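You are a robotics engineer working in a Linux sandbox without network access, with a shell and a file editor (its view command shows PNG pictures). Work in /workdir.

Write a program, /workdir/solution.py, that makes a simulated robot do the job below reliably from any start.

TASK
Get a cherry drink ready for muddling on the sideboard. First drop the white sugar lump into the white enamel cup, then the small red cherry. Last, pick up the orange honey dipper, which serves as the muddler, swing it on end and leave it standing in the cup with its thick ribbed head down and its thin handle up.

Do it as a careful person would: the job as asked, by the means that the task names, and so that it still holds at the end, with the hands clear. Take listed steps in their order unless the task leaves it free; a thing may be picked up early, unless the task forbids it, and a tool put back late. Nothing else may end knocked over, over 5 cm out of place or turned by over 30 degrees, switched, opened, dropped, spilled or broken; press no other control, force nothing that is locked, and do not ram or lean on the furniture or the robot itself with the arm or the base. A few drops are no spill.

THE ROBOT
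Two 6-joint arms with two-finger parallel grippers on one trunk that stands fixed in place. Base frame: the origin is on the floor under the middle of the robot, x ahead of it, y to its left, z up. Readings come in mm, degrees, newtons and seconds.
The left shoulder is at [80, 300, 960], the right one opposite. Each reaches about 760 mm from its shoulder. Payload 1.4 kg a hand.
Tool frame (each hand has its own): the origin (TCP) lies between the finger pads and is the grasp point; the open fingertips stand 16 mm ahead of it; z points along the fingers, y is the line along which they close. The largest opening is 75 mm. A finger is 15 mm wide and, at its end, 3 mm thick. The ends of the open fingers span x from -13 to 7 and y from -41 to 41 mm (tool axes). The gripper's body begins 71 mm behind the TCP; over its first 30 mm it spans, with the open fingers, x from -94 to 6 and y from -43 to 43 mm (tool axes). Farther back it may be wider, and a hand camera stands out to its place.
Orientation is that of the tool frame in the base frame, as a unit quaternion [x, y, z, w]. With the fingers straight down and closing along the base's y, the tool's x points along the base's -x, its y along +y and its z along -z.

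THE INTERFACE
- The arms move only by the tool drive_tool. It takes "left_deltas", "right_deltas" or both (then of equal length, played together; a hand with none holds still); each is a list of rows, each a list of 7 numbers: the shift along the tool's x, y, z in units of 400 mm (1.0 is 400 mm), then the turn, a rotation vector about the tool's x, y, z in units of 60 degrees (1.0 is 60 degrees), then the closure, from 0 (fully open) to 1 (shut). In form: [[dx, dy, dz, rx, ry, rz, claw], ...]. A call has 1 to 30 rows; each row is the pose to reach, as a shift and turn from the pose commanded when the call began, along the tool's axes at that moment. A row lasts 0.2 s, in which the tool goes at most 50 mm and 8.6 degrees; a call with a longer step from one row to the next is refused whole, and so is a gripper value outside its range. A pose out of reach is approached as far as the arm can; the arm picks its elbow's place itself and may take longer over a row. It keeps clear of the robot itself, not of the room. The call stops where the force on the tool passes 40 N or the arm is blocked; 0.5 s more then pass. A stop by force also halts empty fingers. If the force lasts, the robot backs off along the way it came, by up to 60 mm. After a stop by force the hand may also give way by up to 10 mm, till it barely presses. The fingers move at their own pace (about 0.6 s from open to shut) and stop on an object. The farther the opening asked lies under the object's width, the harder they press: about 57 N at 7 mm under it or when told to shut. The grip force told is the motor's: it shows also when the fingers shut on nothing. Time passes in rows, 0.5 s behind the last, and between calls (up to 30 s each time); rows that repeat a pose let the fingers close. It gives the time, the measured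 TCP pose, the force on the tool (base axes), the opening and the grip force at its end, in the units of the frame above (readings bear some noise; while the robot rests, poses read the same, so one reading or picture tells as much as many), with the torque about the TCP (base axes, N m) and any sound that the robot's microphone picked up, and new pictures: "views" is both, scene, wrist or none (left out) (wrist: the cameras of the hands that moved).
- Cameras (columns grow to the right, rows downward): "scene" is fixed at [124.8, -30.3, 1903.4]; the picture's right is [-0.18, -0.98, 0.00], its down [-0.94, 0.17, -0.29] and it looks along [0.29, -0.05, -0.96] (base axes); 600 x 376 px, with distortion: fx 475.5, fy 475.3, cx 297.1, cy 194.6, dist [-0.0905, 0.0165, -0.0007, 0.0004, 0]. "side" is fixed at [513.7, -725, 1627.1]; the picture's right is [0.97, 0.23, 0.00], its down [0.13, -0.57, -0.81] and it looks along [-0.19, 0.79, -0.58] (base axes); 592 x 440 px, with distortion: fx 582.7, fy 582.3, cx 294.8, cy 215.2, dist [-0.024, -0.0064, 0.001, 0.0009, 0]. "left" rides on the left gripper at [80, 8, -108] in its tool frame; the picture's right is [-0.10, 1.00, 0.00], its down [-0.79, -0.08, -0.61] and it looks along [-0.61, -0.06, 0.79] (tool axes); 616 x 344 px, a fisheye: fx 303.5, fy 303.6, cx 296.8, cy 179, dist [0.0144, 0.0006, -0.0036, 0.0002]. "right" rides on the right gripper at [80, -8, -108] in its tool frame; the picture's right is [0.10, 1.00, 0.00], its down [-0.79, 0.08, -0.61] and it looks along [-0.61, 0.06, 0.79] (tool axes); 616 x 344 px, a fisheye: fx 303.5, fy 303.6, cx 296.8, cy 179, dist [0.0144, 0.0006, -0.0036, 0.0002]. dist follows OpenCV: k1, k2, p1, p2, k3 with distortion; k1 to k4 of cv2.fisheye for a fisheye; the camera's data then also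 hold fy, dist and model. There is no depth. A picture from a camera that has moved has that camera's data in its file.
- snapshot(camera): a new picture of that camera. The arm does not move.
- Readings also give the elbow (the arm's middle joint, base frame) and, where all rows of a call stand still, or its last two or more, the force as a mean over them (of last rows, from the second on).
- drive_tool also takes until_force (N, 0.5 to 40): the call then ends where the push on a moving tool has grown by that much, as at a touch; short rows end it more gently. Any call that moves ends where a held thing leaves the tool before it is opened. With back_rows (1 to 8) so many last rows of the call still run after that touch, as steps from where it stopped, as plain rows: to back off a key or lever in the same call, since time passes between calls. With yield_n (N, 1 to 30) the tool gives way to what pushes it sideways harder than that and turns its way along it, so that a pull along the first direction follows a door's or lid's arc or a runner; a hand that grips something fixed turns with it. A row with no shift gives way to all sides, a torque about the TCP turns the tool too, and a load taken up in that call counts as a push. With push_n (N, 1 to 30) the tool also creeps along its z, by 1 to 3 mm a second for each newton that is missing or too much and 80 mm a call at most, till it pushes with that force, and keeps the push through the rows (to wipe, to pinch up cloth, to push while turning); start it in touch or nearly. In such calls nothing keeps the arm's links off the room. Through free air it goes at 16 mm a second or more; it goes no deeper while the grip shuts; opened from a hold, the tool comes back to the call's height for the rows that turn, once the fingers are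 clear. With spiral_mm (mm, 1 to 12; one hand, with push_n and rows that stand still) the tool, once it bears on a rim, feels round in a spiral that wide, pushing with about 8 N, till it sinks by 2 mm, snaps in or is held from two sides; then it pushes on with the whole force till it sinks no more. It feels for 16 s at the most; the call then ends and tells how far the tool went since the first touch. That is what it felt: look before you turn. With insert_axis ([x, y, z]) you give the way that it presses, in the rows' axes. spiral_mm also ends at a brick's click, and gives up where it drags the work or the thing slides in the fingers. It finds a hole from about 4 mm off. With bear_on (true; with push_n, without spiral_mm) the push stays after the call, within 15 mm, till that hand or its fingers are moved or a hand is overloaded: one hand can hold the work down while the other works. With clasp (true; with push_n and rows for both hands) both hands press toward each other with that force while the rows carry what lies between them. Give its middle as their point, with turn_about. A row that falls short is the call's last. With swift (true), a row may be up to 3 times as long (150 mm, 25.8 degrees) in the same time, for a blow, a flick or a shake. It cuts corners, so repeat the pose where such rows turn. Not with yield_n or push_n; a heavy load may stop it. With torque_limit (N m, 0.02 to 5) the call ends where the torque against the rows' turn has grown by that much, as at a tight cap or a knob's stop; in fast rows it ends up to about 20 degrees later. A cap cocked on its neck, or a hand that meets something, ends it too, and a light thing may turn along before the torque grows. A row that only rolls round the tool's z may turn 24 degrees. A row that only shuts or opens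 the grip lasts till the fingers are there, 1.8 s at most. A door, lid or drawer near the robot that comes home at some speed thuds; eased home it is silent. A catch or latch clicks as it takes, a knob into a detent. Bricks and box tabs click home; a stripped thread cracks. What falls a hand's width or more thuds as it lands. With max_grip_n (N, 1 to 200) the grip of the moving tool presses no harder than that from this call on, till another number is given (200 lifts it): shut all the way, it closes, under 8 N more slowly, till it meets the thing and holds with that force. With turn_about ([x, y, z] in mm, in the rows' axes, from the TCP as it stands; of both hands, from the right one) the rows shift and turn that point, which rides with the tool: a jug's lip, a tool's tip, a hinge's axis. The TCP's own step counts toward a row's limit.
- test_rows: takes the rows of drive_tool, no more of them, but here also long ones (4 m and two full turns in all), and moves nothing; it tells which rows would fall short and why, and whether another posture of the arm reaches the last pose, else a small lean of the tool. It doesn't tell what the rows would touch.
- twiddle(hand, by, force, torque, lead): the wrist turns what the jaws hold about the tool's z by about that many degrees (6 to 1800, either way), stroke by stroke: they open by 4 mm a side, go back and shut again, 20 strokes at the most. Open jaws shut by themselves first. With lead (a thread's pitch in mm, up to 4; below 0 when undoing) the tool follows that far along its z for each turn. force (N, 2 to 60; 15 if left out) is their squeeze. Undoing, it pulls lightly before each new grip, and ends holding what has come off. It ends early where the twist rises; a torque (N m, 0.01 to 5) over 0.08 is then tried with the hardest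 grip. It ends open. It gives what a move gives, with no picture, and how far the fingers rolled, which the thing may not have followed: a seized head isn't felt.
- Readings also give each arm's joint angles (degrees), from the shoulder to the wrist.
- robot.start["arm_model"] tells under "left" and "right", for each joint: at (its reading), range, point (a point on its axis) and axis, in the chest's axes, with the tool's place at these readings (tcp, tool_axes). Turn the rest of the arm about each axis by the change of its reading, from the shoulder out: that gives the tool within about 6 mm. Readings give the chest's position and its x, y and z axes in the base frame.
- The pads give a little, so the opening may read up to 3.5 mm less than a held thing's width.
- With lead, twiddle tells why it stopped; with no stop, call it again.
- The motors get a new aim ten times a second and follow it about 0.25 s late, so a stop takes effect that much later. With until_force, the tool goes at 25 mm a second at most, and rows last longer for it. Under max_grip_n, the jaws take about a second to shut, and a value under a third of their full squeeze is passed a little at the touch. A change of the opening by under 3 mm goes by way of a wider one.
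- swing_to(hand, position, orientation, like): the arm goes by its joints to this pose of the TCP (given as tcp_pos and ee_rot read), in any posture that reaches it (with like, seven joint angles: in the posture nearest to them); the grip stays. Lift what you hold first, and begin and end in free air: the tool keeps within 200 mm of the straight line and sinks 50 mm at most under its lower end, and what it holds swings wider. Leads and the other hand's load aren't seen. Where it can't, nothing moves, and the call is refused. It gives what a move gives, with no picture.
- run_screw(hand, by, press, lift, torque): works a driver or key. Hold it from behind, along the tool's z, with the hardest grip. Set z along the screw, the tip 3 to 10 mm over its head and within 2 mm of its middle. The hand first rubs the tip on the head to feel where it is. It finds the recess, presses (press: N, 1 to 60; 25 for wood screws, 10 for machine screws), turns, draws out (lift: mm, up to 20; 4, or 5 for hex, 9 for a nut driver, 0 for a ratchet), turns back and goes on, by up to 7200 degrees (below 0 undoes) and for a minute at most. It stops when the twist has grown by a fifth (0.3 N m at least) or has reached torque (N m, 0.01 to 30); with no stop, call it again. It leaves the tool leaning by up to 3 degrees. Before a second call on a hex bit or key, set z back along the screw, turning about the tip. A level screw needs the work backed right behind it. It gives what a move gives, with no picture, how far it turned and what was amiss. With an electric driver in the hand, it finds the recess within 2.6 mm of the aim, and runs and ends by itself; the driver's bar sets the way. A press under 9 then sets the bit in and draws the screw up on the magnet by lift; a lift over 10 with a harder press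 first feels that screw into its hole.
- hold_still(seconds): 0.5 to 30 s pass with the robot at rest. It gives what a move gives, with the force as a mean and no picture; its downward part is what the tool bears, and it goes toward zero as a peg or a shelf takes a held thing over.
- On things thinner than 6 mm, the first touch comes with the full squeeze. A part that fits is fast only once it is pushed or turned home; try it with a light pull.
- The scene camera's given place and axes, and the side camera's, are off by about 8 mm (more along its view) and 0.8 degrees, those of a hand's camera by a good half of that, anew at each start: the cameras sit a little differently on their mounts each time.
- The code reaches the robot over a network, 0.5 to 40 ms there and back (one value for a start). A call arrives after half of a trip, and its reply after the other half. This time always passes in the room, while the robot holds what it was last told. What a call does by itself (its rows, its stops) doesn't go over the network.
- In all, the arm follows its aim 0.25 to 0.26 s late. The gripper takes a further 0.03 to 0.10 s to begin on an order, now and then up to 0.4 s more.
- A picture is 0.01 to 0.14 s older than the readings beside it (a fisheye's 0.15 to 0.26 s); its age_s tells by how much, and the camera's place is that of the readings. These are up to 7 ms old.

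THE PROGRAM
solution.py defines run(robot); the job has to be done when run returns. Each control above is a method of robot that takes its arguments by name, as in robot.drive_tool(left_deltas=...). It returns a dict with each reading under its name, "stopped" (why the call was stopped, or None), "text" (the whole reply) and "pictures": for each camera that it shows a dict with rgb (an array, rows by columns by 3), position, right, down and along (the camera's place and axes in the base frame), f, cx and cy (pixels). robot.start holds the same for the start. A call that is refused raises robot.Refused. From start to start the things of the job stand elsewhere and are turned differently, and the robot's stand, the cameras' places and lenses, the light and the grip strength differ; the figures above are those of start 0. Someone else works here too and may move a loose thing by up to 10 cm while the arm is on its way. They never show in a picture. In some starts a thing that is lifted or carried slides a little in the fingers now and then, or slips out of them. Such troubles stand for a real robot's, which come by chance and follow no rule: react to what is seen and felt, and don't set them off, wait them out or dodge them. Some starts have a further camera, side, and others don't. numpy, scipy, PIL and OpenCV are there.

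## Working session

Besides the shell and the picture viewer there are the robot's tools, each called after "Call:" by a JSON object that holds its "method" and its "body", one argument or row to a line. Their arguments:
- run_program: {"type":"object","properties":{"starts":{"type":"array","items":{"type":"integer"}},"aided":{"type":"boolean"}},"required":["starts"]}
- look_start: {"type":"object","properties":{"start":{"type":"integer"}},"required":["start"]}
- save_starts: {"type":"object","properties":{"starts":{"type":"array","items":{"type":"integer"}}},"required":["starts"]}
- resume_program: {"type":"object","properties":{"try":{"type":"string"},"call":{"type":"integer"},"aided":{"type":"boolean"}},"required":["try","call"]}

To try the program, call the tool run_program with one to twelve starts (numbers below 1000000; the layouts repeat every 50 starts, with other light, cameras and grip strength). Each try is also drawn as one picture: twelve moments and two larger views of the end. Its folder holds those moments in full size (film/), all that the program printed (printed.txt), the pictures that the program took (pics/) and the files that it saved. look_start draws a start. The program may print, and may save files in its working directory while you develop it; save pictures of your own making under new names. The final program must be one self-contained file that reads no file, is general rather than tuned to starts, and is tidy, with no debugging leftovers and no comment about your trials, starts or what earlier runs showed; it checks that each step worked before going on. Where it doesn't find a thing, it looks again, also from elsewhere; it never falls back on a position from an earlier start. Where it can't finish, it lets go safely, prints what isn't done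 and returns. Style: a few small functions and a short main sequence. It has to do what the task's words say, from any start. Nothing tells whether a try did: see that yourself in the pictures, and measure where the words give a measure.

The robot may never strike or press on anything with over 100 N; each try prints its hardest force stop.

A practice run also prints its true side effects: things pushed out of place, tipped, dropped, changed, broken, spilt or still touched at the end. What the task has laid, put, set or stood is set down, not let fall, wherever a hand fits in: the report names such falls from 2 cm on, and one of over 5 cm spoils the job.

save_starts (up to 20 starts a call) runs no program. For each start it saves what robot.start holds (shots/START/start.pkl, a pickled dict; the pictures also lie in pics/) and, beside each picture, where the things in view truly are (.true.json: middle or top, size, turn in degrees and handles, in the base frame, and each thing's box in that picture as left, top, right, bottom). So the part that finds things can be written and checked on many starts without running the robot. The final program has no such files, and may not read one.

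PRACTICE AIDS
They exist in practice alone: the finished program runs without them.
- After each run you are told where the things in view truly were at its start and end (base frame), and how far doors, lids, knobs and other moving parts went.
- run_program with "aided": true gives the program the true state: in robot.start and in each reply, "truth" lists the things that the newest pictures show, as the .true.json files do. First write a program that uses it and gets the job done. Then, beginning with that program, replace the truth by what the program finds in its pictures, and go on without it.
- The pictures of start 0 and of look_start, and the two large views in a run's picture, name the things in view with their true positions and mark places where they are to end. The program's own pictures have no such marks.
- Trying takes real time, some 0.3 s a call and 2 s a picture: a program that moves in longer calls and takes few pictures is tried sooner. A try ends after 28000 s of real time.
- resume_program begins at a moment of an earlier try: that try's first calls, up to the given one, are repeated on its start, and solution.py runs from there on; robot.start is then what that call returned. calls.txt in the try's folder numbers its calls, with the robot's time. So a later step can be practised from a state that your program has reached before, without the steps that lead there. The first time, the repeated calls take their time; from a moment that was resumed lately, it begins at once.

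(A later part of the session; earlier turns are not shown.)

```bash
cd /workdir; cat dev/p5_plan.py
```

```text
# ---------------------------------------------------------------- planning

HOVER = 92.0  # the height from which a hand comes down on a thing
DETOUR = 8.0  # the cost of setting a thing down on its way and gripping it anew
PAD_TIP, PAD_AXIS = np.array([0.5, 0, 16]), np.array([0.375, 0, 0.927])  # the middle line of the wedge-shaped pads

Site = namedtuple("Site", "along width opening depth skew force")  # where and how a thing is gripped
HANDLE_END = Site(along=61, width=9.4, opening=28, depth=8, skew=0, force=40)
SITES = {
    SUGAR: [Site(along=0, width=22, opening=52, depth=0, skew=90, force=14)],
    CHERRY: [Site(along=0, width=22, opening=50, depth=4, skew=90, force=12)],
    DIPPER: [HANDLE_END] + [Site(along, width=31, opening=60, depth=7, skew=40, force=25) for along in (0, -14)],
}
Grip = namedtuple("Grip", "cost hand site pose thing direct")  # the poses of the hand and of the thing it takes


def separation(start, end):
    """How far two poses are apart, a degree counting as a millimetre."""
    change = difference(start, end)
    return max(np.linalg.norm(change[:3]), np.linalg.norm(change[3:]))


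def line(start, end, step):
    change = difference(start, end)
    count = int(min(max(np.linalg.norm(change[:3]) / step, np.linalg.norm(change[3:]) / 5), 29)) + 1
    return [nudged(start, change * (i + 1) / count) for i in range(count)]


def within_reach(hand, poses):
    """The poses, with the fingers swung forward and drawn toward the arm's base as far as it takes."""
    for _ in range(60):
        base, _, elbow, pitch = np.moveaxis(joints_for(hand, poses)[..., :4], -1, 0)
        stretched, awkward = elbow < 22, (elbow < 22) | (pitch > 94)
        if not awkward.any():
            break
        swung = turn("z", base) @ turn("y", -1.0 * awkward) @ turn("z", -base) @ poses
        poses = placed(swung, poses[..., :3, 3] - 2 * stretched[..., None] * turn("z", base)[..., :3, 0])
    return poses


def lifted(hand, poses, points, height):
    """The nearest poses within reach that have these points of the tool above a height."""
    for _ in range(3):
        lack = height - apply(poses, points)[..., 2].min(-1)
        poses = within_reach(hand, shift(z=np.maximum(lack, 0)) @ poses)
    return poses


def arc(hand, start, goal, points, height):
    """The way from pose to pose by the joints, with these points of the tool kept above a height."""
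    poses = pose_at(hand, np.linspace(joints_for(hand, start), joints_for(hand, goal), 200))
    poses, path = lifted(hand, poses, points, height), [start]
    for pose in poses:
        change = difference(path[-1], pose)
        if np.linalg.norm(change[:3]) > 28 or np.linalg.norm(change[3:]) > 5.5:
            path += line(path[-1], pose, 40) if len(path) == 1 else [pose]
    return path[1:] + [poses[-1]]


def raised(hand, poses, height):
    """The poses drawn back by a height, midway between straight up and the way the fingers came."""
    across = poses[..., :3, 1]
    away = UP - across * across[..., 2:] - poses[..., :3, 2]
    return within_reach(hand, placed(poses, poses[..., :3, 3] + away * height / away[..., 2:]))


def strain(hand, poses):
    """How near the poses bring an arm to its limits: 0 is at ease, infinite is beyond them."""
    joints = joints_for(hand, poses)
    room = np.minimum(joints - JOINT_RANGE[0], JOINT_RANGE[1] - joints).min(-1)
    wrists, idle = apply(poses, [[-44, 0, -166]])[..., 0, :2], home(OTHER[hand])[:2]
    cramped = np.linalg.norm(poses[..., :2, 3] - arm_base(hand)[:2], axis=-1) < 240
    cramped |= np.linalg.norm(poses[..., :2, 3] - idle, axis=-1) < 240
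    cramped |= np.linalg.norm(wrists - idle * [1.3, 0.8], axis=-1) < 215
    return np.where((room > 0) & ~cramped, (np.maximum(26 - room, 0) / 16) ** 2 + np.maximum(7 - room, 0), np.inf)


def cup_gap(cell, points, hollow=True):
    """How far points are from the cup's wall or, if it does not count as hollow, from all of it."""
    x, y, z = np.moveaxis(points - cell.map.pose(CUP)[:3, 3], -1, 0)
    out = np.hypot(x, y) - np.interp(z, (-35, 35), (31, 38.5))
    return np.hypot(out if hollow else np.maximum(out, 0), np.maximum(z - 35, 0))


def obstacles(cell, besides, *more):
    """A function that tells how far points are from the things on the sideboard and from the clutter there."""
    things = [apply(cell.map.pose(name), SURFACES[name]) for name in cell.map.resting if name not in (besides, CUP)]
    tree = cKDTree(np.vstack([cell.clutter(), *things, *more]))
    return lambda points: np.minimum(tree.query(points, distance_upper_bound=20)[0], cup_gap(cell, points, besides == CUP))


def crowding(gaps, poses, points, comfort=20):
    """How near these points of the tool come to the obstacles, and how far they stick out beside the robot."""
    points = apply(poses, points)
    gap = gaps(points).min(-1)
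    outside = (abs(points[..., 1]) * (points[..., 0] > 180)).max(-1) - 340
    cost = (3 * np.maximum(comfort - gap, 0) / comfort) ** 2 + np.maximum(outside, 0) / 15
    return np.where((gap > 4) & (points[..., 2].min(-1) > TABLE - 3), cost, np.inf)


def approach(hand, gaps, poses, opening):
    """How crowded the way down to these poses is."""
    points = np.vstack(hand_parts(hand, opening))
    way = [poses] + [raised(hand, poses, height) for height in (20, 45, 70, HOVER)]
    return np.max([crowding(gaps, above, points) for above in way], axis=0) + strain(hand, way[-1]) / 10


def cheapest(costs, more_cost):
    """The least total cost and its index; the costly part is only worked out where it can matter."""
    best, order = (np.inf, 0), np.argsort(costs)
    for batch in np.split(order, range(60, len(order), 60)):
        if not len(batch) or costs[batch[0]] >= best[0]:
            break
        totals = costs[batch] + more_cost(batch)
        best = min(best, (totals.min(), batch[totals.argmin()]))
    return best


def length_axis(name, pose):
    return pose[:3, 2] if name == DIPPER else pose[:3, 1 if abs(pose[2, 1]) < 0.7 else 0]


def footing(name, pose):
    """The level frame at a thing's middle, with x along its length if it lies."""
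    return shift(*pose[:3, 3]) @ turn("z", 0 if on_end(name, pose) else heading(length_axis(name, pose)))


def grips(hand, name, site, pose):
    """Ways to grip a resting thing, in its level frame, and how awkward they are."""
    skews = np.arange(0, 360, 10 if name == DIPPER else 15)
    if on_end(name, pose):
        yaw, tilt, bank = grid(skews, np.arange(40, 93, 4), [0])
        poses, costs = shift(z=site.along), ((tilt - 75) / 45) ** 2
    else:
        banks = np.arange(-40, 41, 5) if name == DIPPER else np.arange(-16, 17, 8)
        yaw, tilt, bank = grid(skews[abs(wrapped(skews, 180)) <= site.skew], np.arange(-32, 57, 4), banks)
        poses, costs = shift(site.along), ((tilt - 15) / 45) ** 2 + (bank / (25 if name == DIPPER else 8)) ** 2
        costs += ((wrapped(yaw, 90) / 20) ** 2 + 0.3 * (abs(wrapped(yaw, 180)) > 45)) * (name != CHERRY)
    poses = poses @ attitude(yaw, tilt, bank) @ shift(*-PAD_TIP)
    points = np.vstack(hand_parts(hand, site.opening))
    spare = apply(poses, points)[..., 2] - 0.035 * np.linalg.norm(points - PAD_TIP, axis=1) + pose[2, 3] - TABLE - 1
    depth = np.minimum(spare.min(1) / np.maximum(-poses[:, 2, :3] @ PAD_AXIS, 0.01), 14)
    costs += (np.maximum(site.depth - depth, 0) / 3) ** 2
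    fits = depth > site.depth - 5
    return (poses @ shift(*np.outer(PAD_AXIS, depth)))[fits], costs[fits]


def over_rim(poses):
    return shift(z=RIM + 30 - poses[..., 2, 3]) @ poses


def best_drop(cell, hand, name, opening):
    """The cost and the pose for letting go as deep in the cup as the fingers fit, the cherry beside the sugar."""
    cup = cell.map.pose(CUP)[:3, 3]
    yaws = heading(cup - arm_base(hand)) + np.arange(-30, 31, 15)
    yaw, tilt, far, z = grid(yaws, np.arange(10, 76, 5), (-7, 0, 6, 12), np.arange(916, 966, 6))
    poses = shift(*cup[:2], z) @ turn("z", yaw) @ shift(far) @ attitude(0, tilt) @ shift(*4 * PAD_AXIS - PAD_TIP)
    points = np.vstack(hand_parts(hand, opening))
    costs = (z - 916) / 8 + abs(far - (12 if name == SUGAR else -7)) / 5
    costs += strain(hand, poses) + strain(hand, over_rim(poses)) / 2
    cost, best = cheapest(costs, lambda batch: crowding(partial(cup_gap, cell), poses[batch], points, 14))
    return cost, poses[best]


def best_stands(cell, hand, held, spot):
    """For poses of the dipper in a hand, the costs and the hand's poses for standing it on a spot in the cup."""
    poses = shift(*spot, FLOOR + HEAD) @ turn("z", np.arange(0, 360, 8)) @ np.linalg.inv(held)[:, None]
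    costs = (strain(hand, poses) + strain(hand, shift(z=RIM + 12 - FLOOR) @ poses)) / 2
    costs, poses = costs.min(1), poses[np.arange(len(held)), costs.argmin(1)]
    return costs + crowding(partial(cup_gap, cell), poses, np.vstack(hand_parts(hand, 16))), poses


def ways_to_cup(cell, hand, name, site, pose):
    """The grips in a resting thing's level frame, their costs, and the cost of going on to the cup with each."""
    poses, costs = grips(hand, name, site, pose)
    if name != DIPPER:
        onward = best_drop(cell, hand, name, 32)[0] / 3
    elif site == HANDLE_END:
        held = np.linalg.inv(footing(name, pose) @ poses) @ pose
        onward = best_stands(cell, hand, held, cell.map.pose(CUP)[:2, 3])[0]
    else:
        onward = np.inf
    return poses, costs, np.broadcast_to(onward, costs.shape)


def choose_grip(cell, name):
    """The best grip: one that goes on to the cup, or else one to set the thing down in a handier place."""
    pose, options = cell.map.pose(name), []
    for site in SITES[name][:1 if on_end(name, pose) else None]:
        head = [apply(pose, SHAPES[DIPPER][0])] if site == HANDLE_END else []
        gaps = obstacles(cell, name, *head)
        for hand in HANDS:
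            poses, costs, onward = ways_to_cup(cell, hand, name, site, pose)
            poses = footing(name, pose) @ poses
            costs += strain(hand, poses) + np.minimum(onward, DETOUR) + (site.along < 0)
            for tried in cell.tried:
                costs += 3 * (tried.hand == hand) * (abs(poses - tried.pose) < [0.3, 0.3, 0.3, 15]).all((1, 2))
            cost, best = cheapest(costs, lambda batch: approach(hand, gaps, poses[batch], site.opening))
            options.append(Grip(cost, hand, site, poses[best], pose, onward[best] < DETOUR))
    grip = min(options, key=lambda option: option.cost)
    if np.isinf(grip.cost):
        raise Setback(f"no hand can get at the {name}")
    return grip


def handy_places(cell, rest):
    """The cost and the hand's pose for setting the load down in this posture, so that a hand can take it on."""
    hand, name, held, grip = cell.load
    site, gaps = SITES[name][0], obstacles(cell, name)
    x, y, yaw = grid(cell.front + np.arange(60, 211, 25), np.arange(-210, 211, 30), np.arange(0, 360, 15))
    places = shift(x, y, rest[2, 3]) @ turn("z", yaw)
    poses = places @ np.linalg.inv(footing(name, rest)) @ rest @ np.linalg.inv(held)
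    onward, takers = 12 + x / 50, poses.copy()
    reachable = np.flatnonzero(np.isfinite(strain(hand, poses)))
    for taker in HANDS:
        takes, costs, to_cup = ways_to_cup(cell, taker, name, site, rest)
        few = np.argsort(costs + to_cup)[:100]
        takes = places[reachable, None] @ takes[few]
        totals = (costs + to_cup)[few] + strain(taker, takes)
        better = totals.min(1) < onward[reachable]
        onward[reachable[better]], takers[reachable[better]] = totals.min(1)[better], takes[better, totals.argmin(1)[better]]

    def room(batch):
        roomy = crowding(gaps, places[batch], SURFACES[CUP][::9] * [2, 1, 0] + [20, 0, 0])
        return roomy + approach(hand, gaps, poses[batch], grip.site.opening) + approach(hand, gaps, takers[batch], site.opening)

    cost, best = cheapest(onward + strain(hand, poses), room)
    return cost, poses[best]


def choose_handier_place(cell):
    """The hand's pose for setting its load down: as it lay or, where that is handier, on end."""
    _, name, _, grip = cell.load
    rests = [grip.thing] + [shift(z=TABLE + HEAD)] * (grip.site == HANDLE_END)
    cost, pose = min((handy_places(cell, rest) for rest in rests), key=lambda option: option[0])
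    if np.isinf(cost):
        raise Setback(f"there is no place to set the {name} down")
    return pose
```

```bash
cd /workdir; cat dev/p6_job.py
```

```text
# ---------------------------------------------------------------- the job

def park(cell, hand):
    """Take a hand out of the way, its camera turned to the cup; with a load it stays low over the sideboard."""
    sight = cell.map.pose(CUP)[:3, 3] - home(hand)
    dip = np.degrees(np.arctan2(-sight[2] - 130, np.linalg.norm(sight[:2]) + 35))
    pose = shift(*home(hand)) @ attitude(np.clip(heading(sight), -55, 55), 68 - dip) @ WRIST_TO_TCP
    if cell.holds(hand):
        pose = viewpoint(hand, np.array([cell.front + 150, 220 * SIDE[hand], TABLE]), -25 * SIDE[hand])
    if separation(cell.pose(hand), pose) > 16:
        cell.opening[hand] = 75 * (not cell.holds(hand))
        cell.travel(hand, pose)


def viewpoint(hand, point, swing=0, tilt=25, aside=0):
    """A pose from which a hand's camera sees a point on the sideboard."""
    bearing = heading(point - arm_base(hand)) + swing
    pose = shift(*point[:2], 1005) @ turn("z", bearing) @ shift(-25 - tilt, aside) @ attitude(0, tilt)
    return within_reach(hand, pose)


def calibrate(cell, hand):
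    """Find how a hand's camera sits, from its fingertips against the wall."""
    offsets, cell.opening[hand] = [], 75
    for yaw, z in ((15, 1050), (30, 1070), (0, 1080), (40, 1100), (20, 1120)):
        cell.travel(hand, shift(430, 230 * SIDE[hand], z) @ attitude(-yaw * SIDE[hand], 58))
        tips = (FINGERTIP + [0, cell.width(hand) / 2, 0]) * [[1, 1, 1], [1, -1, 1]]
        offset = fingertip_offset(cell.view(hand)[0], apply(cell.pose(hand), tips))
        if offset is not None:
            offsets.append(offset @ cell.pose(hand)[:3, :3])
            if any(np.linalg.norm(offsets[-1] - other) < 1.5 for other in offsets[:-1]):
                break
    cell.camera_offset[hand] = offsets[-1] if offsets else np.zeros(3)


def bring_in(cell, hand):
    """Let the other hand watch, and let the map learn this arm's errors from a few viewpoints."""
    park(cell, OTHER[hand])
    if hand not in cell.learnt:
        middle = np.mean([cell.map.pose(name)[:3, 3] for name in cell.map.resting] or [(550, 0, TABLE)], axis=0)
        for swing, tilt in ((0, 30), (-35, 10), (35, 20)):
            cell.travel(hand, viewpoint(hand, middle, swing * SIDE[hand], tilt) @ shift(z=-20))
            cell.look(hand)
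        cell.front = min(front_edge(cell.views[hand]), *[cell.map.pose(name)[0, 3] - 15 for name in SHAPES])
        cell.learnt.add(hand)


def look_at(cell, hand, point):
    bring_in(cell, hand)
    cell.travel(hand, viewpoint(hand, point, tilt=10))
    return cell.look(hand)


def is_found(cell, name, confirmed):
    """Whether a thing has been found. What only one picture has shown is checked from close by."""
    place = cell.map.pose(name)[:3, 3]
    if name not in confirmed | cell.missing and name not in look_at(cell, HANDS[int(place[1] < 0)], place):
        cell.forget(name)
    return name not in cell.missing


def search(cell, name, everywhere=True):
    """Make sure that a thing is on the map, looking for it from more and more places."""
    if name not in cell.missing:
        return True
    for hand in HANDS:
        park(cell, hand)
    if is_found(cell, name, cell.look("scene", *HANDS)):
        return True
    places = [(hand, x, y * SIDE[hand]) for hand in HANDS for x, y in ((130, 200), (330, 220), (330, 0), (130, 0))]
    return everywhere and any(is_found(cell, name, look_at(cell, hand, np.array([cell.front + x, y, TABLE])))
                              for hand, x, y in places)


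def followed(cell, name, grip):
    """A grip, shifted along with the thing since it was planned."""
    pose = cell.map.pose(name)
    slip = (pose - grip.thing)[:3] @ [0, 0, grip.site.along, 1]
    if name in cell.missing or np.linalg.norm(slip) > 15 or abs(length_axis(name, pose) @ length_axis(name, grip.thing)) < 0.96:
        raise Setback(f"the {name} is not where it was")
    goal = shift(*slip) @ grip.pose
    if np.isinf(approach(grip.hand, obstacles(cell, name), goal, grip.site.opening)):
        raise Setback(f"the way to the {name} is no longer clear")
    return grip._replace(pose=goal, thing=pose)


def pick_up(cell, name):
    bring_in(cell, choose_grip(cell, name).hand)
    plan = choose_grip(cell, name)
    hand, site = plan.hand, plan.site
    bring_in(cell, hand)
    cell.tried.append(plan)
    cell.opening[hand] = site.opening
    cell.travel(hand, raised(hand, plan.pose, HOVER))
    confirmed = cell.look("scene", hand)
    for height in (48, 20, 8):
        cell.reach(hand, raised(hand, followed(cell, name, plan).pose, height), 3 + height / 12)
        confirmed |= cell.look(hand)
        if name not in confirmed:
            cell.missing.add(name)
    grip = followed(cell, name, plan)
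    cell.reach(hand, grip.pose, 2)
    cell.set_opening(hand, 0, max_grip_n=site.force)
    if not cell.grips(hand, site):
        raise Setback(f"the fingers missed the {name}")
    cell.load = Load(hand, name, np.linalg.inv(grip.pose) @ grip.thing, grip)
    del cell.map.resting[name]
    cell.in_cup.pop(name, None)
    cell.rise(hand)


def unload(cell, on_purpose):
    """Note that the load has left the fingers; near the cup, it may have gone in."""
    hand, name, held, _ = cell.load
    if np.linalg.norm((cell.pose(hand) @ held - cell.map.pose(CUP))[:2, 3]) < (30 if on_purpose else 120):
        cell.in_cup[name] = on_purpose
    cell.load = None
    cell.forget(name)


def let_go(cell, opening):
    hand = cell.load.hand
    unload(cell, True)
    cell.set_opening(hand, opening)


def set_down(cell):
    """Put the load where it can be gripped better."""
    hand, name, held, grip = cell.load
    goal = choose_handier_place(cell)
    bring_in(cell, hand)
    cell.travel(hand, raised(hand, goal, HOVER))
    cell.look("scene", *HANDS)
    rest, goal = goal @ held, goal @ held @ np.linalg.inv(cell.load.pose)
    if np.isinf(approach(hand, obstacles(cell, name), goal, grip.site.opening)):
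        raise Setback(f"the place for the {name} will not do after all")
    for height in (45, 22):
        cell.reach(hand, shift(z=height) @ goal, 6)
    cell.lower(hand, shift(z=-3) @ goal)
    let_go(cell, grip.site.opening)
    cell.map.put(name, rest, 10)
    cell.rise(hand)


def sight_cup(cell, tilt):
    hand, cup = cell.load.hand, cell.map.pose(CUP)[:3, 3]
    bring_in(cell, hand)
    cell.travel(hand, viewpoint(hand, cup, tilt=tilt, aside=-65 * np.sign(cup[1])))
    check_cup(cell, cup, "scene")
    return cell.map.pose(CUP)[:3, 3]


def check_cup(cell, place, *cameras):
    confirmed = cell.look(*cameras, cell.load.hand, OTHER[cell.load.hand])
    if CUP not in confirmed or np.linalg.norm(cell.map.pose(CUP)[:3, 3] - place) > 15:
        cell.missing.add(CUP)
        raise Setback("the cup is not where it was")


def drop_in(cell):
    hand, cup = cell.load.hand, sight_cup(cell, 25)
    opening = cell.width(hand) + 10
    cost, goal = best_drop(cell, hand, cell.load.name, opening)
    if np.isinf(cost):
        return set_down(cell)
    cell.travel(hand, over_rim(goal))
    cell.reach(hand, over_rim(goal), 6)
    check_cup(cell, cup)
    goal = shift(*cell.map.pose(CUP)[:3, 3] - cup) @ goal
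    cell.reach(hand, over_rim(goal), 4)
    cell.reach(hand, goal, 4, 10)
    let_go(cell, opening)
    cell.reach(hand, over_rim(goal), 12, 10)


def stand_in(cell):
    hand, cup = cell.load.hand, sight_cup(cell, 35)
    for attempt in range(5):
        (cost,), (goal,) = best_stands(cell, hand, cell.load.pose[None], cell.map.pose(CUP)[:2, 3])
        if np.isinf(cost):
            return set_down(cell)
        gate = shift(z=RIM + 16 - FLOOR) @ goal
        if attempt and separation(cell.pose(hand), gate) < 12:
            break
        cell.travel(hand, gate)
        cell.reach(hand, gate, 5)
        check_cup(cell, cup)
    else:
        raise Setback("the honey dipper does not stay put in the fingers")
    cell.reach(hand, gate, 4)
    beside = shift(*-14 * cell.cherry_side) @ goal
    cell.reach(hand, shift(z=44) @ goal, 7, 10)
    cell.reach(hand, shift(z=36) @ beside, 5, 6)
    cell.lower(hand, beside)
    let_go(cell, 50)
    cell.follow(hand, line(cell.pose(hand), within_reach(hand, shift(z=35) @ cell.pose(hand) @ shift(z=-45)), 10))


def is_in_cup(cell, name):
    """Check that what went down at the cup lies nowhere else, and that the dipper's handle shows above it."""
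    if name not in cell.in_cup or search(cell, name, everywhere=not cell.in_cup[name]):
        return False
    if CUP in cell.missing:
        raise Setback("the cup is not where it was")
    if name == DIPPER:
        for hand in HANDS:
            park(cell, hand)
        above = [apply(cell.map.pose(CUP), ABOVE_CUP)]
        if any((yellow_within(cell.view(hand)[0], above) > 0.15).sum() < 10 for hand in HANDS):
            return False
    cell.missing.discard(name)
    return True


def recover(cell):
    """See what is still held, and lift the hands clear."""
    if cell.load:
        cell.call("hold_still", seconds=1.5)
        if not cell.grips(cell.load.hand, cell.load.grip.site):
            unload(cell, False)
    for hand in HANDS:
        if cell.opening[hand] == 0 and not cell.holds(hand):
            cell.set_opening(hand, cell.width(hand) + 15)
        cell.rise(hand)


def persist(step, cell, *arguments):
    """Repeat a step, each time from a safe state, until it tells whether it has succeeded."""
    for _ in range(20):
        try:
            recover(cell)
            outcome = step(cell, *arguments)
            if outcome is not None:
                return outcome
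        except (Setback, ValueError) as setback:
            print(f"Trying again: {setback}.")
    return False


def get_ready(cell):
    for hand in HANDS:
        calibrate(cell, hand)
    return True


def put_in_cup(cell, name):
    """Take a thing one stage nearer to the cup. Gives True once it is in, False if it or the cup is lost."""
    if not search(cell, CUP):
        return False
    if is_in_cup(cell, name):
        return True
    if not cell.load:
        if not search(cell, name):
            return False
        pick_up(cell, name)
    if not cell.load.grip.direct:
        set_down(cell)
    elif name == DIPPER:
        stand_in(cell)
    else:
        drop_in(cell)
    return None


def stand_back(cell):
    """Set down whatever is still held, and take the hands away."""
    if cell.load:
        set_down(cell)
    for hand in HANDS:
        park(cell, hand)
    return True


def run(robot):
    cell = Cell(robot)
    persist(get_ready, cell)
    for name in (SUGAR, CHERRY, DIPPER):
        if not persist(put_in_cup, cell, name):
            print(f"Not done: the {name} is not in the cup.")
            break
    persist(stand_back, cell)
```

```bash
cd /workdir; cat dev/p4_arm.py; cat dev/p3_map.py
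```

```text
# ---------------------------------------------------------------- the robot

class Setback(Exception):
    """A step did not work out; it may be tried again."""


Load = namedtuple("Load", "hand name pose grip")  # a thing in a hand, its pose in the tool frame, how it was taken


class Cell:
    """The robot, with what it has learnt of itself and of the things."""

    def __init__(self, robot):
        self.robot, self.state, self.map = robot, dict(robot.start), Map()
        self.opening = dict.fromkeys(HANDS, 75.0)
        self.aim = {hand: self.joints(hand) for hand in HANDS}  # the joint angles that are commanded
        self.camera_offset, self.learnt = {}, set()
        self.pale, self.bare = np.zeros((2,) + CELLS.shape[:2], bool)
        self.front = WORK_AREA[0, 0]  # the sideboard's front edge
        self.views, self.tried = {}, []  # the latest picture of each camera, and the grips tried so far
        self.load, self.missing = None, set(SHAPES)
        self.in_cup = {}  # the things believed to be in the cup, and whether they were let go there on purpose
        self.cherry_side = np.zeros(2)

    def read(self, hand):
        pose = shift(*self.state[hand + "_tcp_pos"])
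        pose[:3, :3] = Rotation.from_quat(self.state[hand + "_ee_rot"]).as_matrix()
        return pose

    def pose(self, hand):
        return self.map.true(hand, self.read(hand))

    def width(self, hand):
        return self.state[hand + "_gripper_width"]

    def holds(self, hand):
        return self.load is not None and self.load.hand == hand

    def grips(self, hand, site):
        return abs(self.width(hand) - site.width) < site.width / 2 + 1

    def ceiling(self):
        """The height above which a hand may travel."""
        standing = DIPPER in self.in_cup or DIPPER in self.map.resting and on_end(DIPPER, self.map.pose(DIPPER))
        return RIM + (75 if standing else 24)

    def forget(self, name):
        self.map.resting.pop(name, None)
        self.missing.add(name)

    def carried(self, hand):
        """Points all over a hand and wherever its load may hang, in the tool frame."""
        parts = hand_parts(hand, self.width(hand))
        if self.holds(hand):
            swings = (-35, 0, 35) if self.load.grip.site == HANDLE_END else (0,)
            parts += [apply(slipped(self.load.pose, swing), SURFACES[self.load.name]) for swing in swings]
        return np.vstack(parts)

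    def joints(self, hand):
        return joints_for(hand, self.read(hand))

    def call(self, control, **arguments):
        try:
            self.state.update(getattr(self.robot, control)(**arguments))
        except self.robot.Refused as refusal:
            raise Setback(refusal)

    def drive(self, hand, path, **options):
        """Move a hand through these poses, a row each. Tells why it was stopped, if it was."""
        before, moves = self.joints(hand), joints_for(hand, np.array(path)) - joints_for(hand, self.pose(hand))
        aims = np.clip(self.aim[hand] + moves, *JOINT_RANGE)
        steps = np.linalg.inv(pose_at(hand, self.aim[hand])) @ pose_at(hand, aims)
        turns = Rotation.from_matrix(steps[:, :3, :3]).as_rotvec(degrees=True)
        rows = np.c_[steps[:, :3, 3] / 400, turns / 60, np.full(len(steps), 1 - self.opening[hand] / 75)]
        self.call("drive_tool", **{hand + "_deltas": rows.tolist()}, **options)
        self.aim[hand] = self.joints(hand) if self.state["stopped"] else aims[-1]
        self.map.loosen(hand, 0.05 * np.sqrt(abs(self.joints(hand) - before)))
        return self.state["stopped"]

    def restate_aim(self, hand):
        """Give an arm its aim outright, since rows only ever add to it."""
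        aim = pose_at(hand, self.aim[hand])
        self.call("swing_to", hand=hand, position=aim[:3, 3].tolist(), like=list(self.state[hand + "_joint angles"]),
                  orientation=Rotation.from_matrix(aim[:3, :3]).as_quat().tolist())

    def follow(self, hand, path, **options):
        stopped = self.drive(hand, path, **options)
        if stopped:
            raise Setback(stopped)
        if self.holds(hand) and not self.grips(hand, self.load.grip.site):
            raise Setback(f"the {self.load.name} has slipped out")

    def reach(self, hand, goal, tolerance=4.0, step=20):
        """Go straight to a pose and make up for what the soft joints fall short, unless the hand is held up."""
        for gain in (1, 0.8, 0.8, 0.6):
            start = self.pose(hand)
            if separation(start, goal) < tolerance:
                return
            self.follow(hand, line(start, nudged(start, gain * difference(start, goal)), step))
            if separation(self.read(hand), pose_at(hand, self.aim[hand])) > 45:
                self.relax(hand)
                raise Setback(f"the {hand} hand is held up")

    def lower(self, hand, goal):
        """Lower a load till it bears on something, and leave it there with hardly any push."""
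        self.follow(hand, line(self.pose(hand), goal, 6))
        self.relax(hand)

    def relax(self, hand):
        """Take back most of the command that the hand has not followed."""
        lead = self.aim[hand] - self.joints(hand)
        self.follow(hand, line(self.pose(hand), pose_at(hand, joints_for(hand, self.pose(hand)) - 0.7 * lead), 20))

    def rise(self, hand):
        """Lift a hand till it is above everything on the sideboard."""
        start = self.pose(hand)
        goal = lifted(hand, start, self.carried(hand), self.ceiling() + 5)
        if goal[2, 3] > start[2, 3] + 15:
            self.follow(hand, line(start, goal, 20))
            self.reach(hand, goal, 16)

    def travel(self, hand, goal):
        """Swing a hand over everything to a pose, or to the lowest safe one above it."""
        self.rise(hand)
        self.restate_aim(hand)
        for _ in range(3):
            path = arc(hand, self.pose(hand), goal, self.carried(hand), self.ceiling())
            self.follow(hand, path[:30])
            if len(path) <= 30:
                return self.reach(hand, path[-1], 12)

    def set_opening(self, hand, opening, **options):
        self.opening[hand] = float(np.clip(opening, 0, 75))
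        self.drive(hand, [self.pose(hand)], **options)

    def view(self, camera):
        """A new picture, and its camera's true pose as a function of the filter's state."""
        if camera in HANDS:
            self.call("hold_still", seconds=0.5)
        self.call("snapshot", camera=camera)
        picture = self.state["pictures"][camera]
        told = shift(*picture["position"])
        told[:3, :3] = np.transpose([picture["right"], picture["down"], picture["along"]])
        read = self.read(camera) if camera in HANDS else told
        mount = shift(*self.camera_offset.get(camera, np.zeros(3))) @ np.linalg.inv(read) @ told

        def camera_pose(x):
            return self.map.true(camera, read, x) @ mount

        view = View(picture, camera_pose(self.map.x))
        for hand in HANDS:
            parts = [apply(self.pose(hand), part) for part in hand_parts(hand, self.width(hand))]
            for part in parts[:3] if camera == hand else parts + links(hand, self.pose(hand)) * (camera == "scene"):
                view.hide(part)
        return view, camera_pose

    def look(self, *cameras):
        """Bring the map up to date with new pictures; gives the things that are seen where expected."""
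        confirmed, views = set(), {camera: self.view(camera) for camera in cameras}
        if self.load and self.load.grip.site == HANDLE_END and set(HANDS) <= set(views):
            held = match_held([views[hand][0] for hand in HANDS], self.pose(self.load.hand), self.load.pose)
            self.load = self.load._replace(pose=held)
        for camera, (view, camera_pose) in views.items():
            view.pose = camera_pose(self.map.x)
            if self.load:
                view.hide_thing(self.load.name, self.pose(self.load.hand) @ self.load.pose)
            for name in sorted(self.map.resting, key=lambda name: view.range_to(self.map.pose(name))):
                if self.track(name, view, camera_pose):
                    confirmed.add(name)
                view.pose = camera_pose(self.map.x)
                if name not in self.missing:
                    view.hide_thing(name, self.map.pose(name))
            if DIPPER in self.in_cup:
                view.hide(apply(self.map.pose(CUP), ABOVE_CUP))
            for name in sorted(self.missing):
                seen = detect(view, name, self.front)
                if seen:
                    self.map.sighted(name, seen, view, camera_pose)
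                    self.missing.discard(name)
                    view.hide_thing(name, seen.pose)
            pale, bare = pale_and_bare(view)
            self.pale |= pale & (camera == "scene")
            self.bare |= bare
            self.views[camera] = view
        return confirmed

    def clutter(self):
        """Columns of points over the pale patches that no picture has shown to be wood."""
        cells = CELLS[binary_opening(self.pale & ~self.bare, np.ones((3, 3)))]
        cells = cells[(cells[:, 0] > self.front - 20) | (abs(cells[:, 1]) > 220)]
        return np.vstack([cells + [0, 0, z] for z in (-10, 0, 10, 20, 30)])

    def track(self, name, view, camera_pose):
        """Look for a thing where it should be, and note it as missing if that place is bare."""
        expected = self.map.pose(name)
        if visible(view, name, expected) > 0.55:
            seen = match(view, name, expected, 36 if view.fisheye else 12)
            shown = visible(view, name, seen.pose)
            if seen.support > LEAST_SUPPORT[name] and shown > 0.5 and has_colour(view, name, seen.pose):
                if view.fisheye and view.range_to(expected) > 270:  # too flat a view to tell how it is turned
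                    seen = seen._replace(pose=placed(expected, seen.pose[:3, 3]))
                if name == CUP and not view.fisheye and shown > 0.9:
                    self.cherry_side = cherry_side(view, seen.pose)
                self.missing.discard(name)
                return self.map.sighted(name, seen, view, camera_pose)
        if is_bare(view, name, expected) or name == CUP and wood_around(view, name, expected) > 0.65:
            self.missing.add(name)
        return False



# ---------------------------------------------------------------- what is where

class Map:
    """A Kalman filter over the arms' joint errors, the scene camera's errors and the things' places."""

    SLOTS = {"left": slice(0, 6), "right": slice(6, 12), "scene": slice(12, 18),
             SUGAR: slice(18, 21), CHERRY: slice(21, 24), CUP: slice(24, 27), DIPPER: slice(27, 30)}

    def __init__(self):
        self.x = np.r_[np.zeros(18), [600, 0, 925] * 4]
        self.cov = np.diag(np.r_[[1.5] * 12, [9] * 3, [0.7] * 3, [0] * 12] ** 2)
        self.resting = {}  # the things known to rest on the sideboard, with their orientations

    def true(self, part, read, x=None):
        """The true pose of a hand or of the scene camera that is read at this pose."""
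        error = (self.x if x is None else x)[self.SLOTS[part]]
        if part not in HANDS:
            return nudged(read, error)
        joints = joints_for(part, read)
        return pose_at(part, joints + error) @ np.linalg.inv(pose_at(part, joints)) @ read

    def pose(self, name):
        return placed(self.resting.get(name, np.eye(4)), self.x[self.SLOTS[name]])

    def put(self, name, pose, doubt):
        """Forget where a thing was, and believe it near this pose."""
        slot = self.SLOTS[name]
        self.resting[name] = pose
        self.x[slot] = [pose[0, 3], pose[1, 3], resting_height(name, pose)]
        self.cov[slot] = self.cov[:, slot] = 0
        self.cov[slot, slot] = np.diag([doubt, doubt, 0.5]) ** 2

    def loosen(self, part, spread):
        self.cov[self.SLOTS[part], self.SLOTS[part]] += np.diag(np.square(spread))

    def update(self, predict, measured, noise):
        """Take in a measurement, unless it is too far from what predict(x) expects."""
        expected = predict(self.x)
        slopes = np.transpose([predict(self.x + step) - expected for step in np.eye(len(self.x)) / 100]) * 100
        weight = np.linalg.inv(slopes @ self.cov @ slopes.T + noise)
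        surprise = measured - expected
        if surprise @ weight @ surprise > 25:
            return False
        gain = self.cov @ slopes.T @ weight
        self.x += gain @ surprise
        self.cov -= gain @ slopes @ self.cov
        return True

    def sighted(self, name, seen, view, camera_pose):
        """Take in a sighting from a camera whose pose is camera_pose(x). Tells if the thing is where it was."""
        slot, distance = self.SLOTS[name], view.range_to(seen.pose)
        local = apply(np.linalg.inv(view.pose), [seen.pose[:3, 3]])[0]
        across = (0.5 + 0.002 * distance) / seen.support * (1.5 if name == CHERRY else 1)
        noise = across**2 * np.eye(3) + np.outer(local, local) * (0.012 + distance / 15000 if name == CUP else 0.2) ** 2

        def predict(x):
            return apply(np.linalg.inv(camera_pose(x)), [x[slot]])[0]

        if name in self.resting:
            self.resting[name], self.x[slot][2] = seen.pose, resting_height(name, seen.pose)
            self.loosen(name, [0.3, 0.3, 0])
            if self.update(predict, local, noise):
                return True
        self.put(name, seen.pose, 60)
        self.update(predict, local, noise)
        return False
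```

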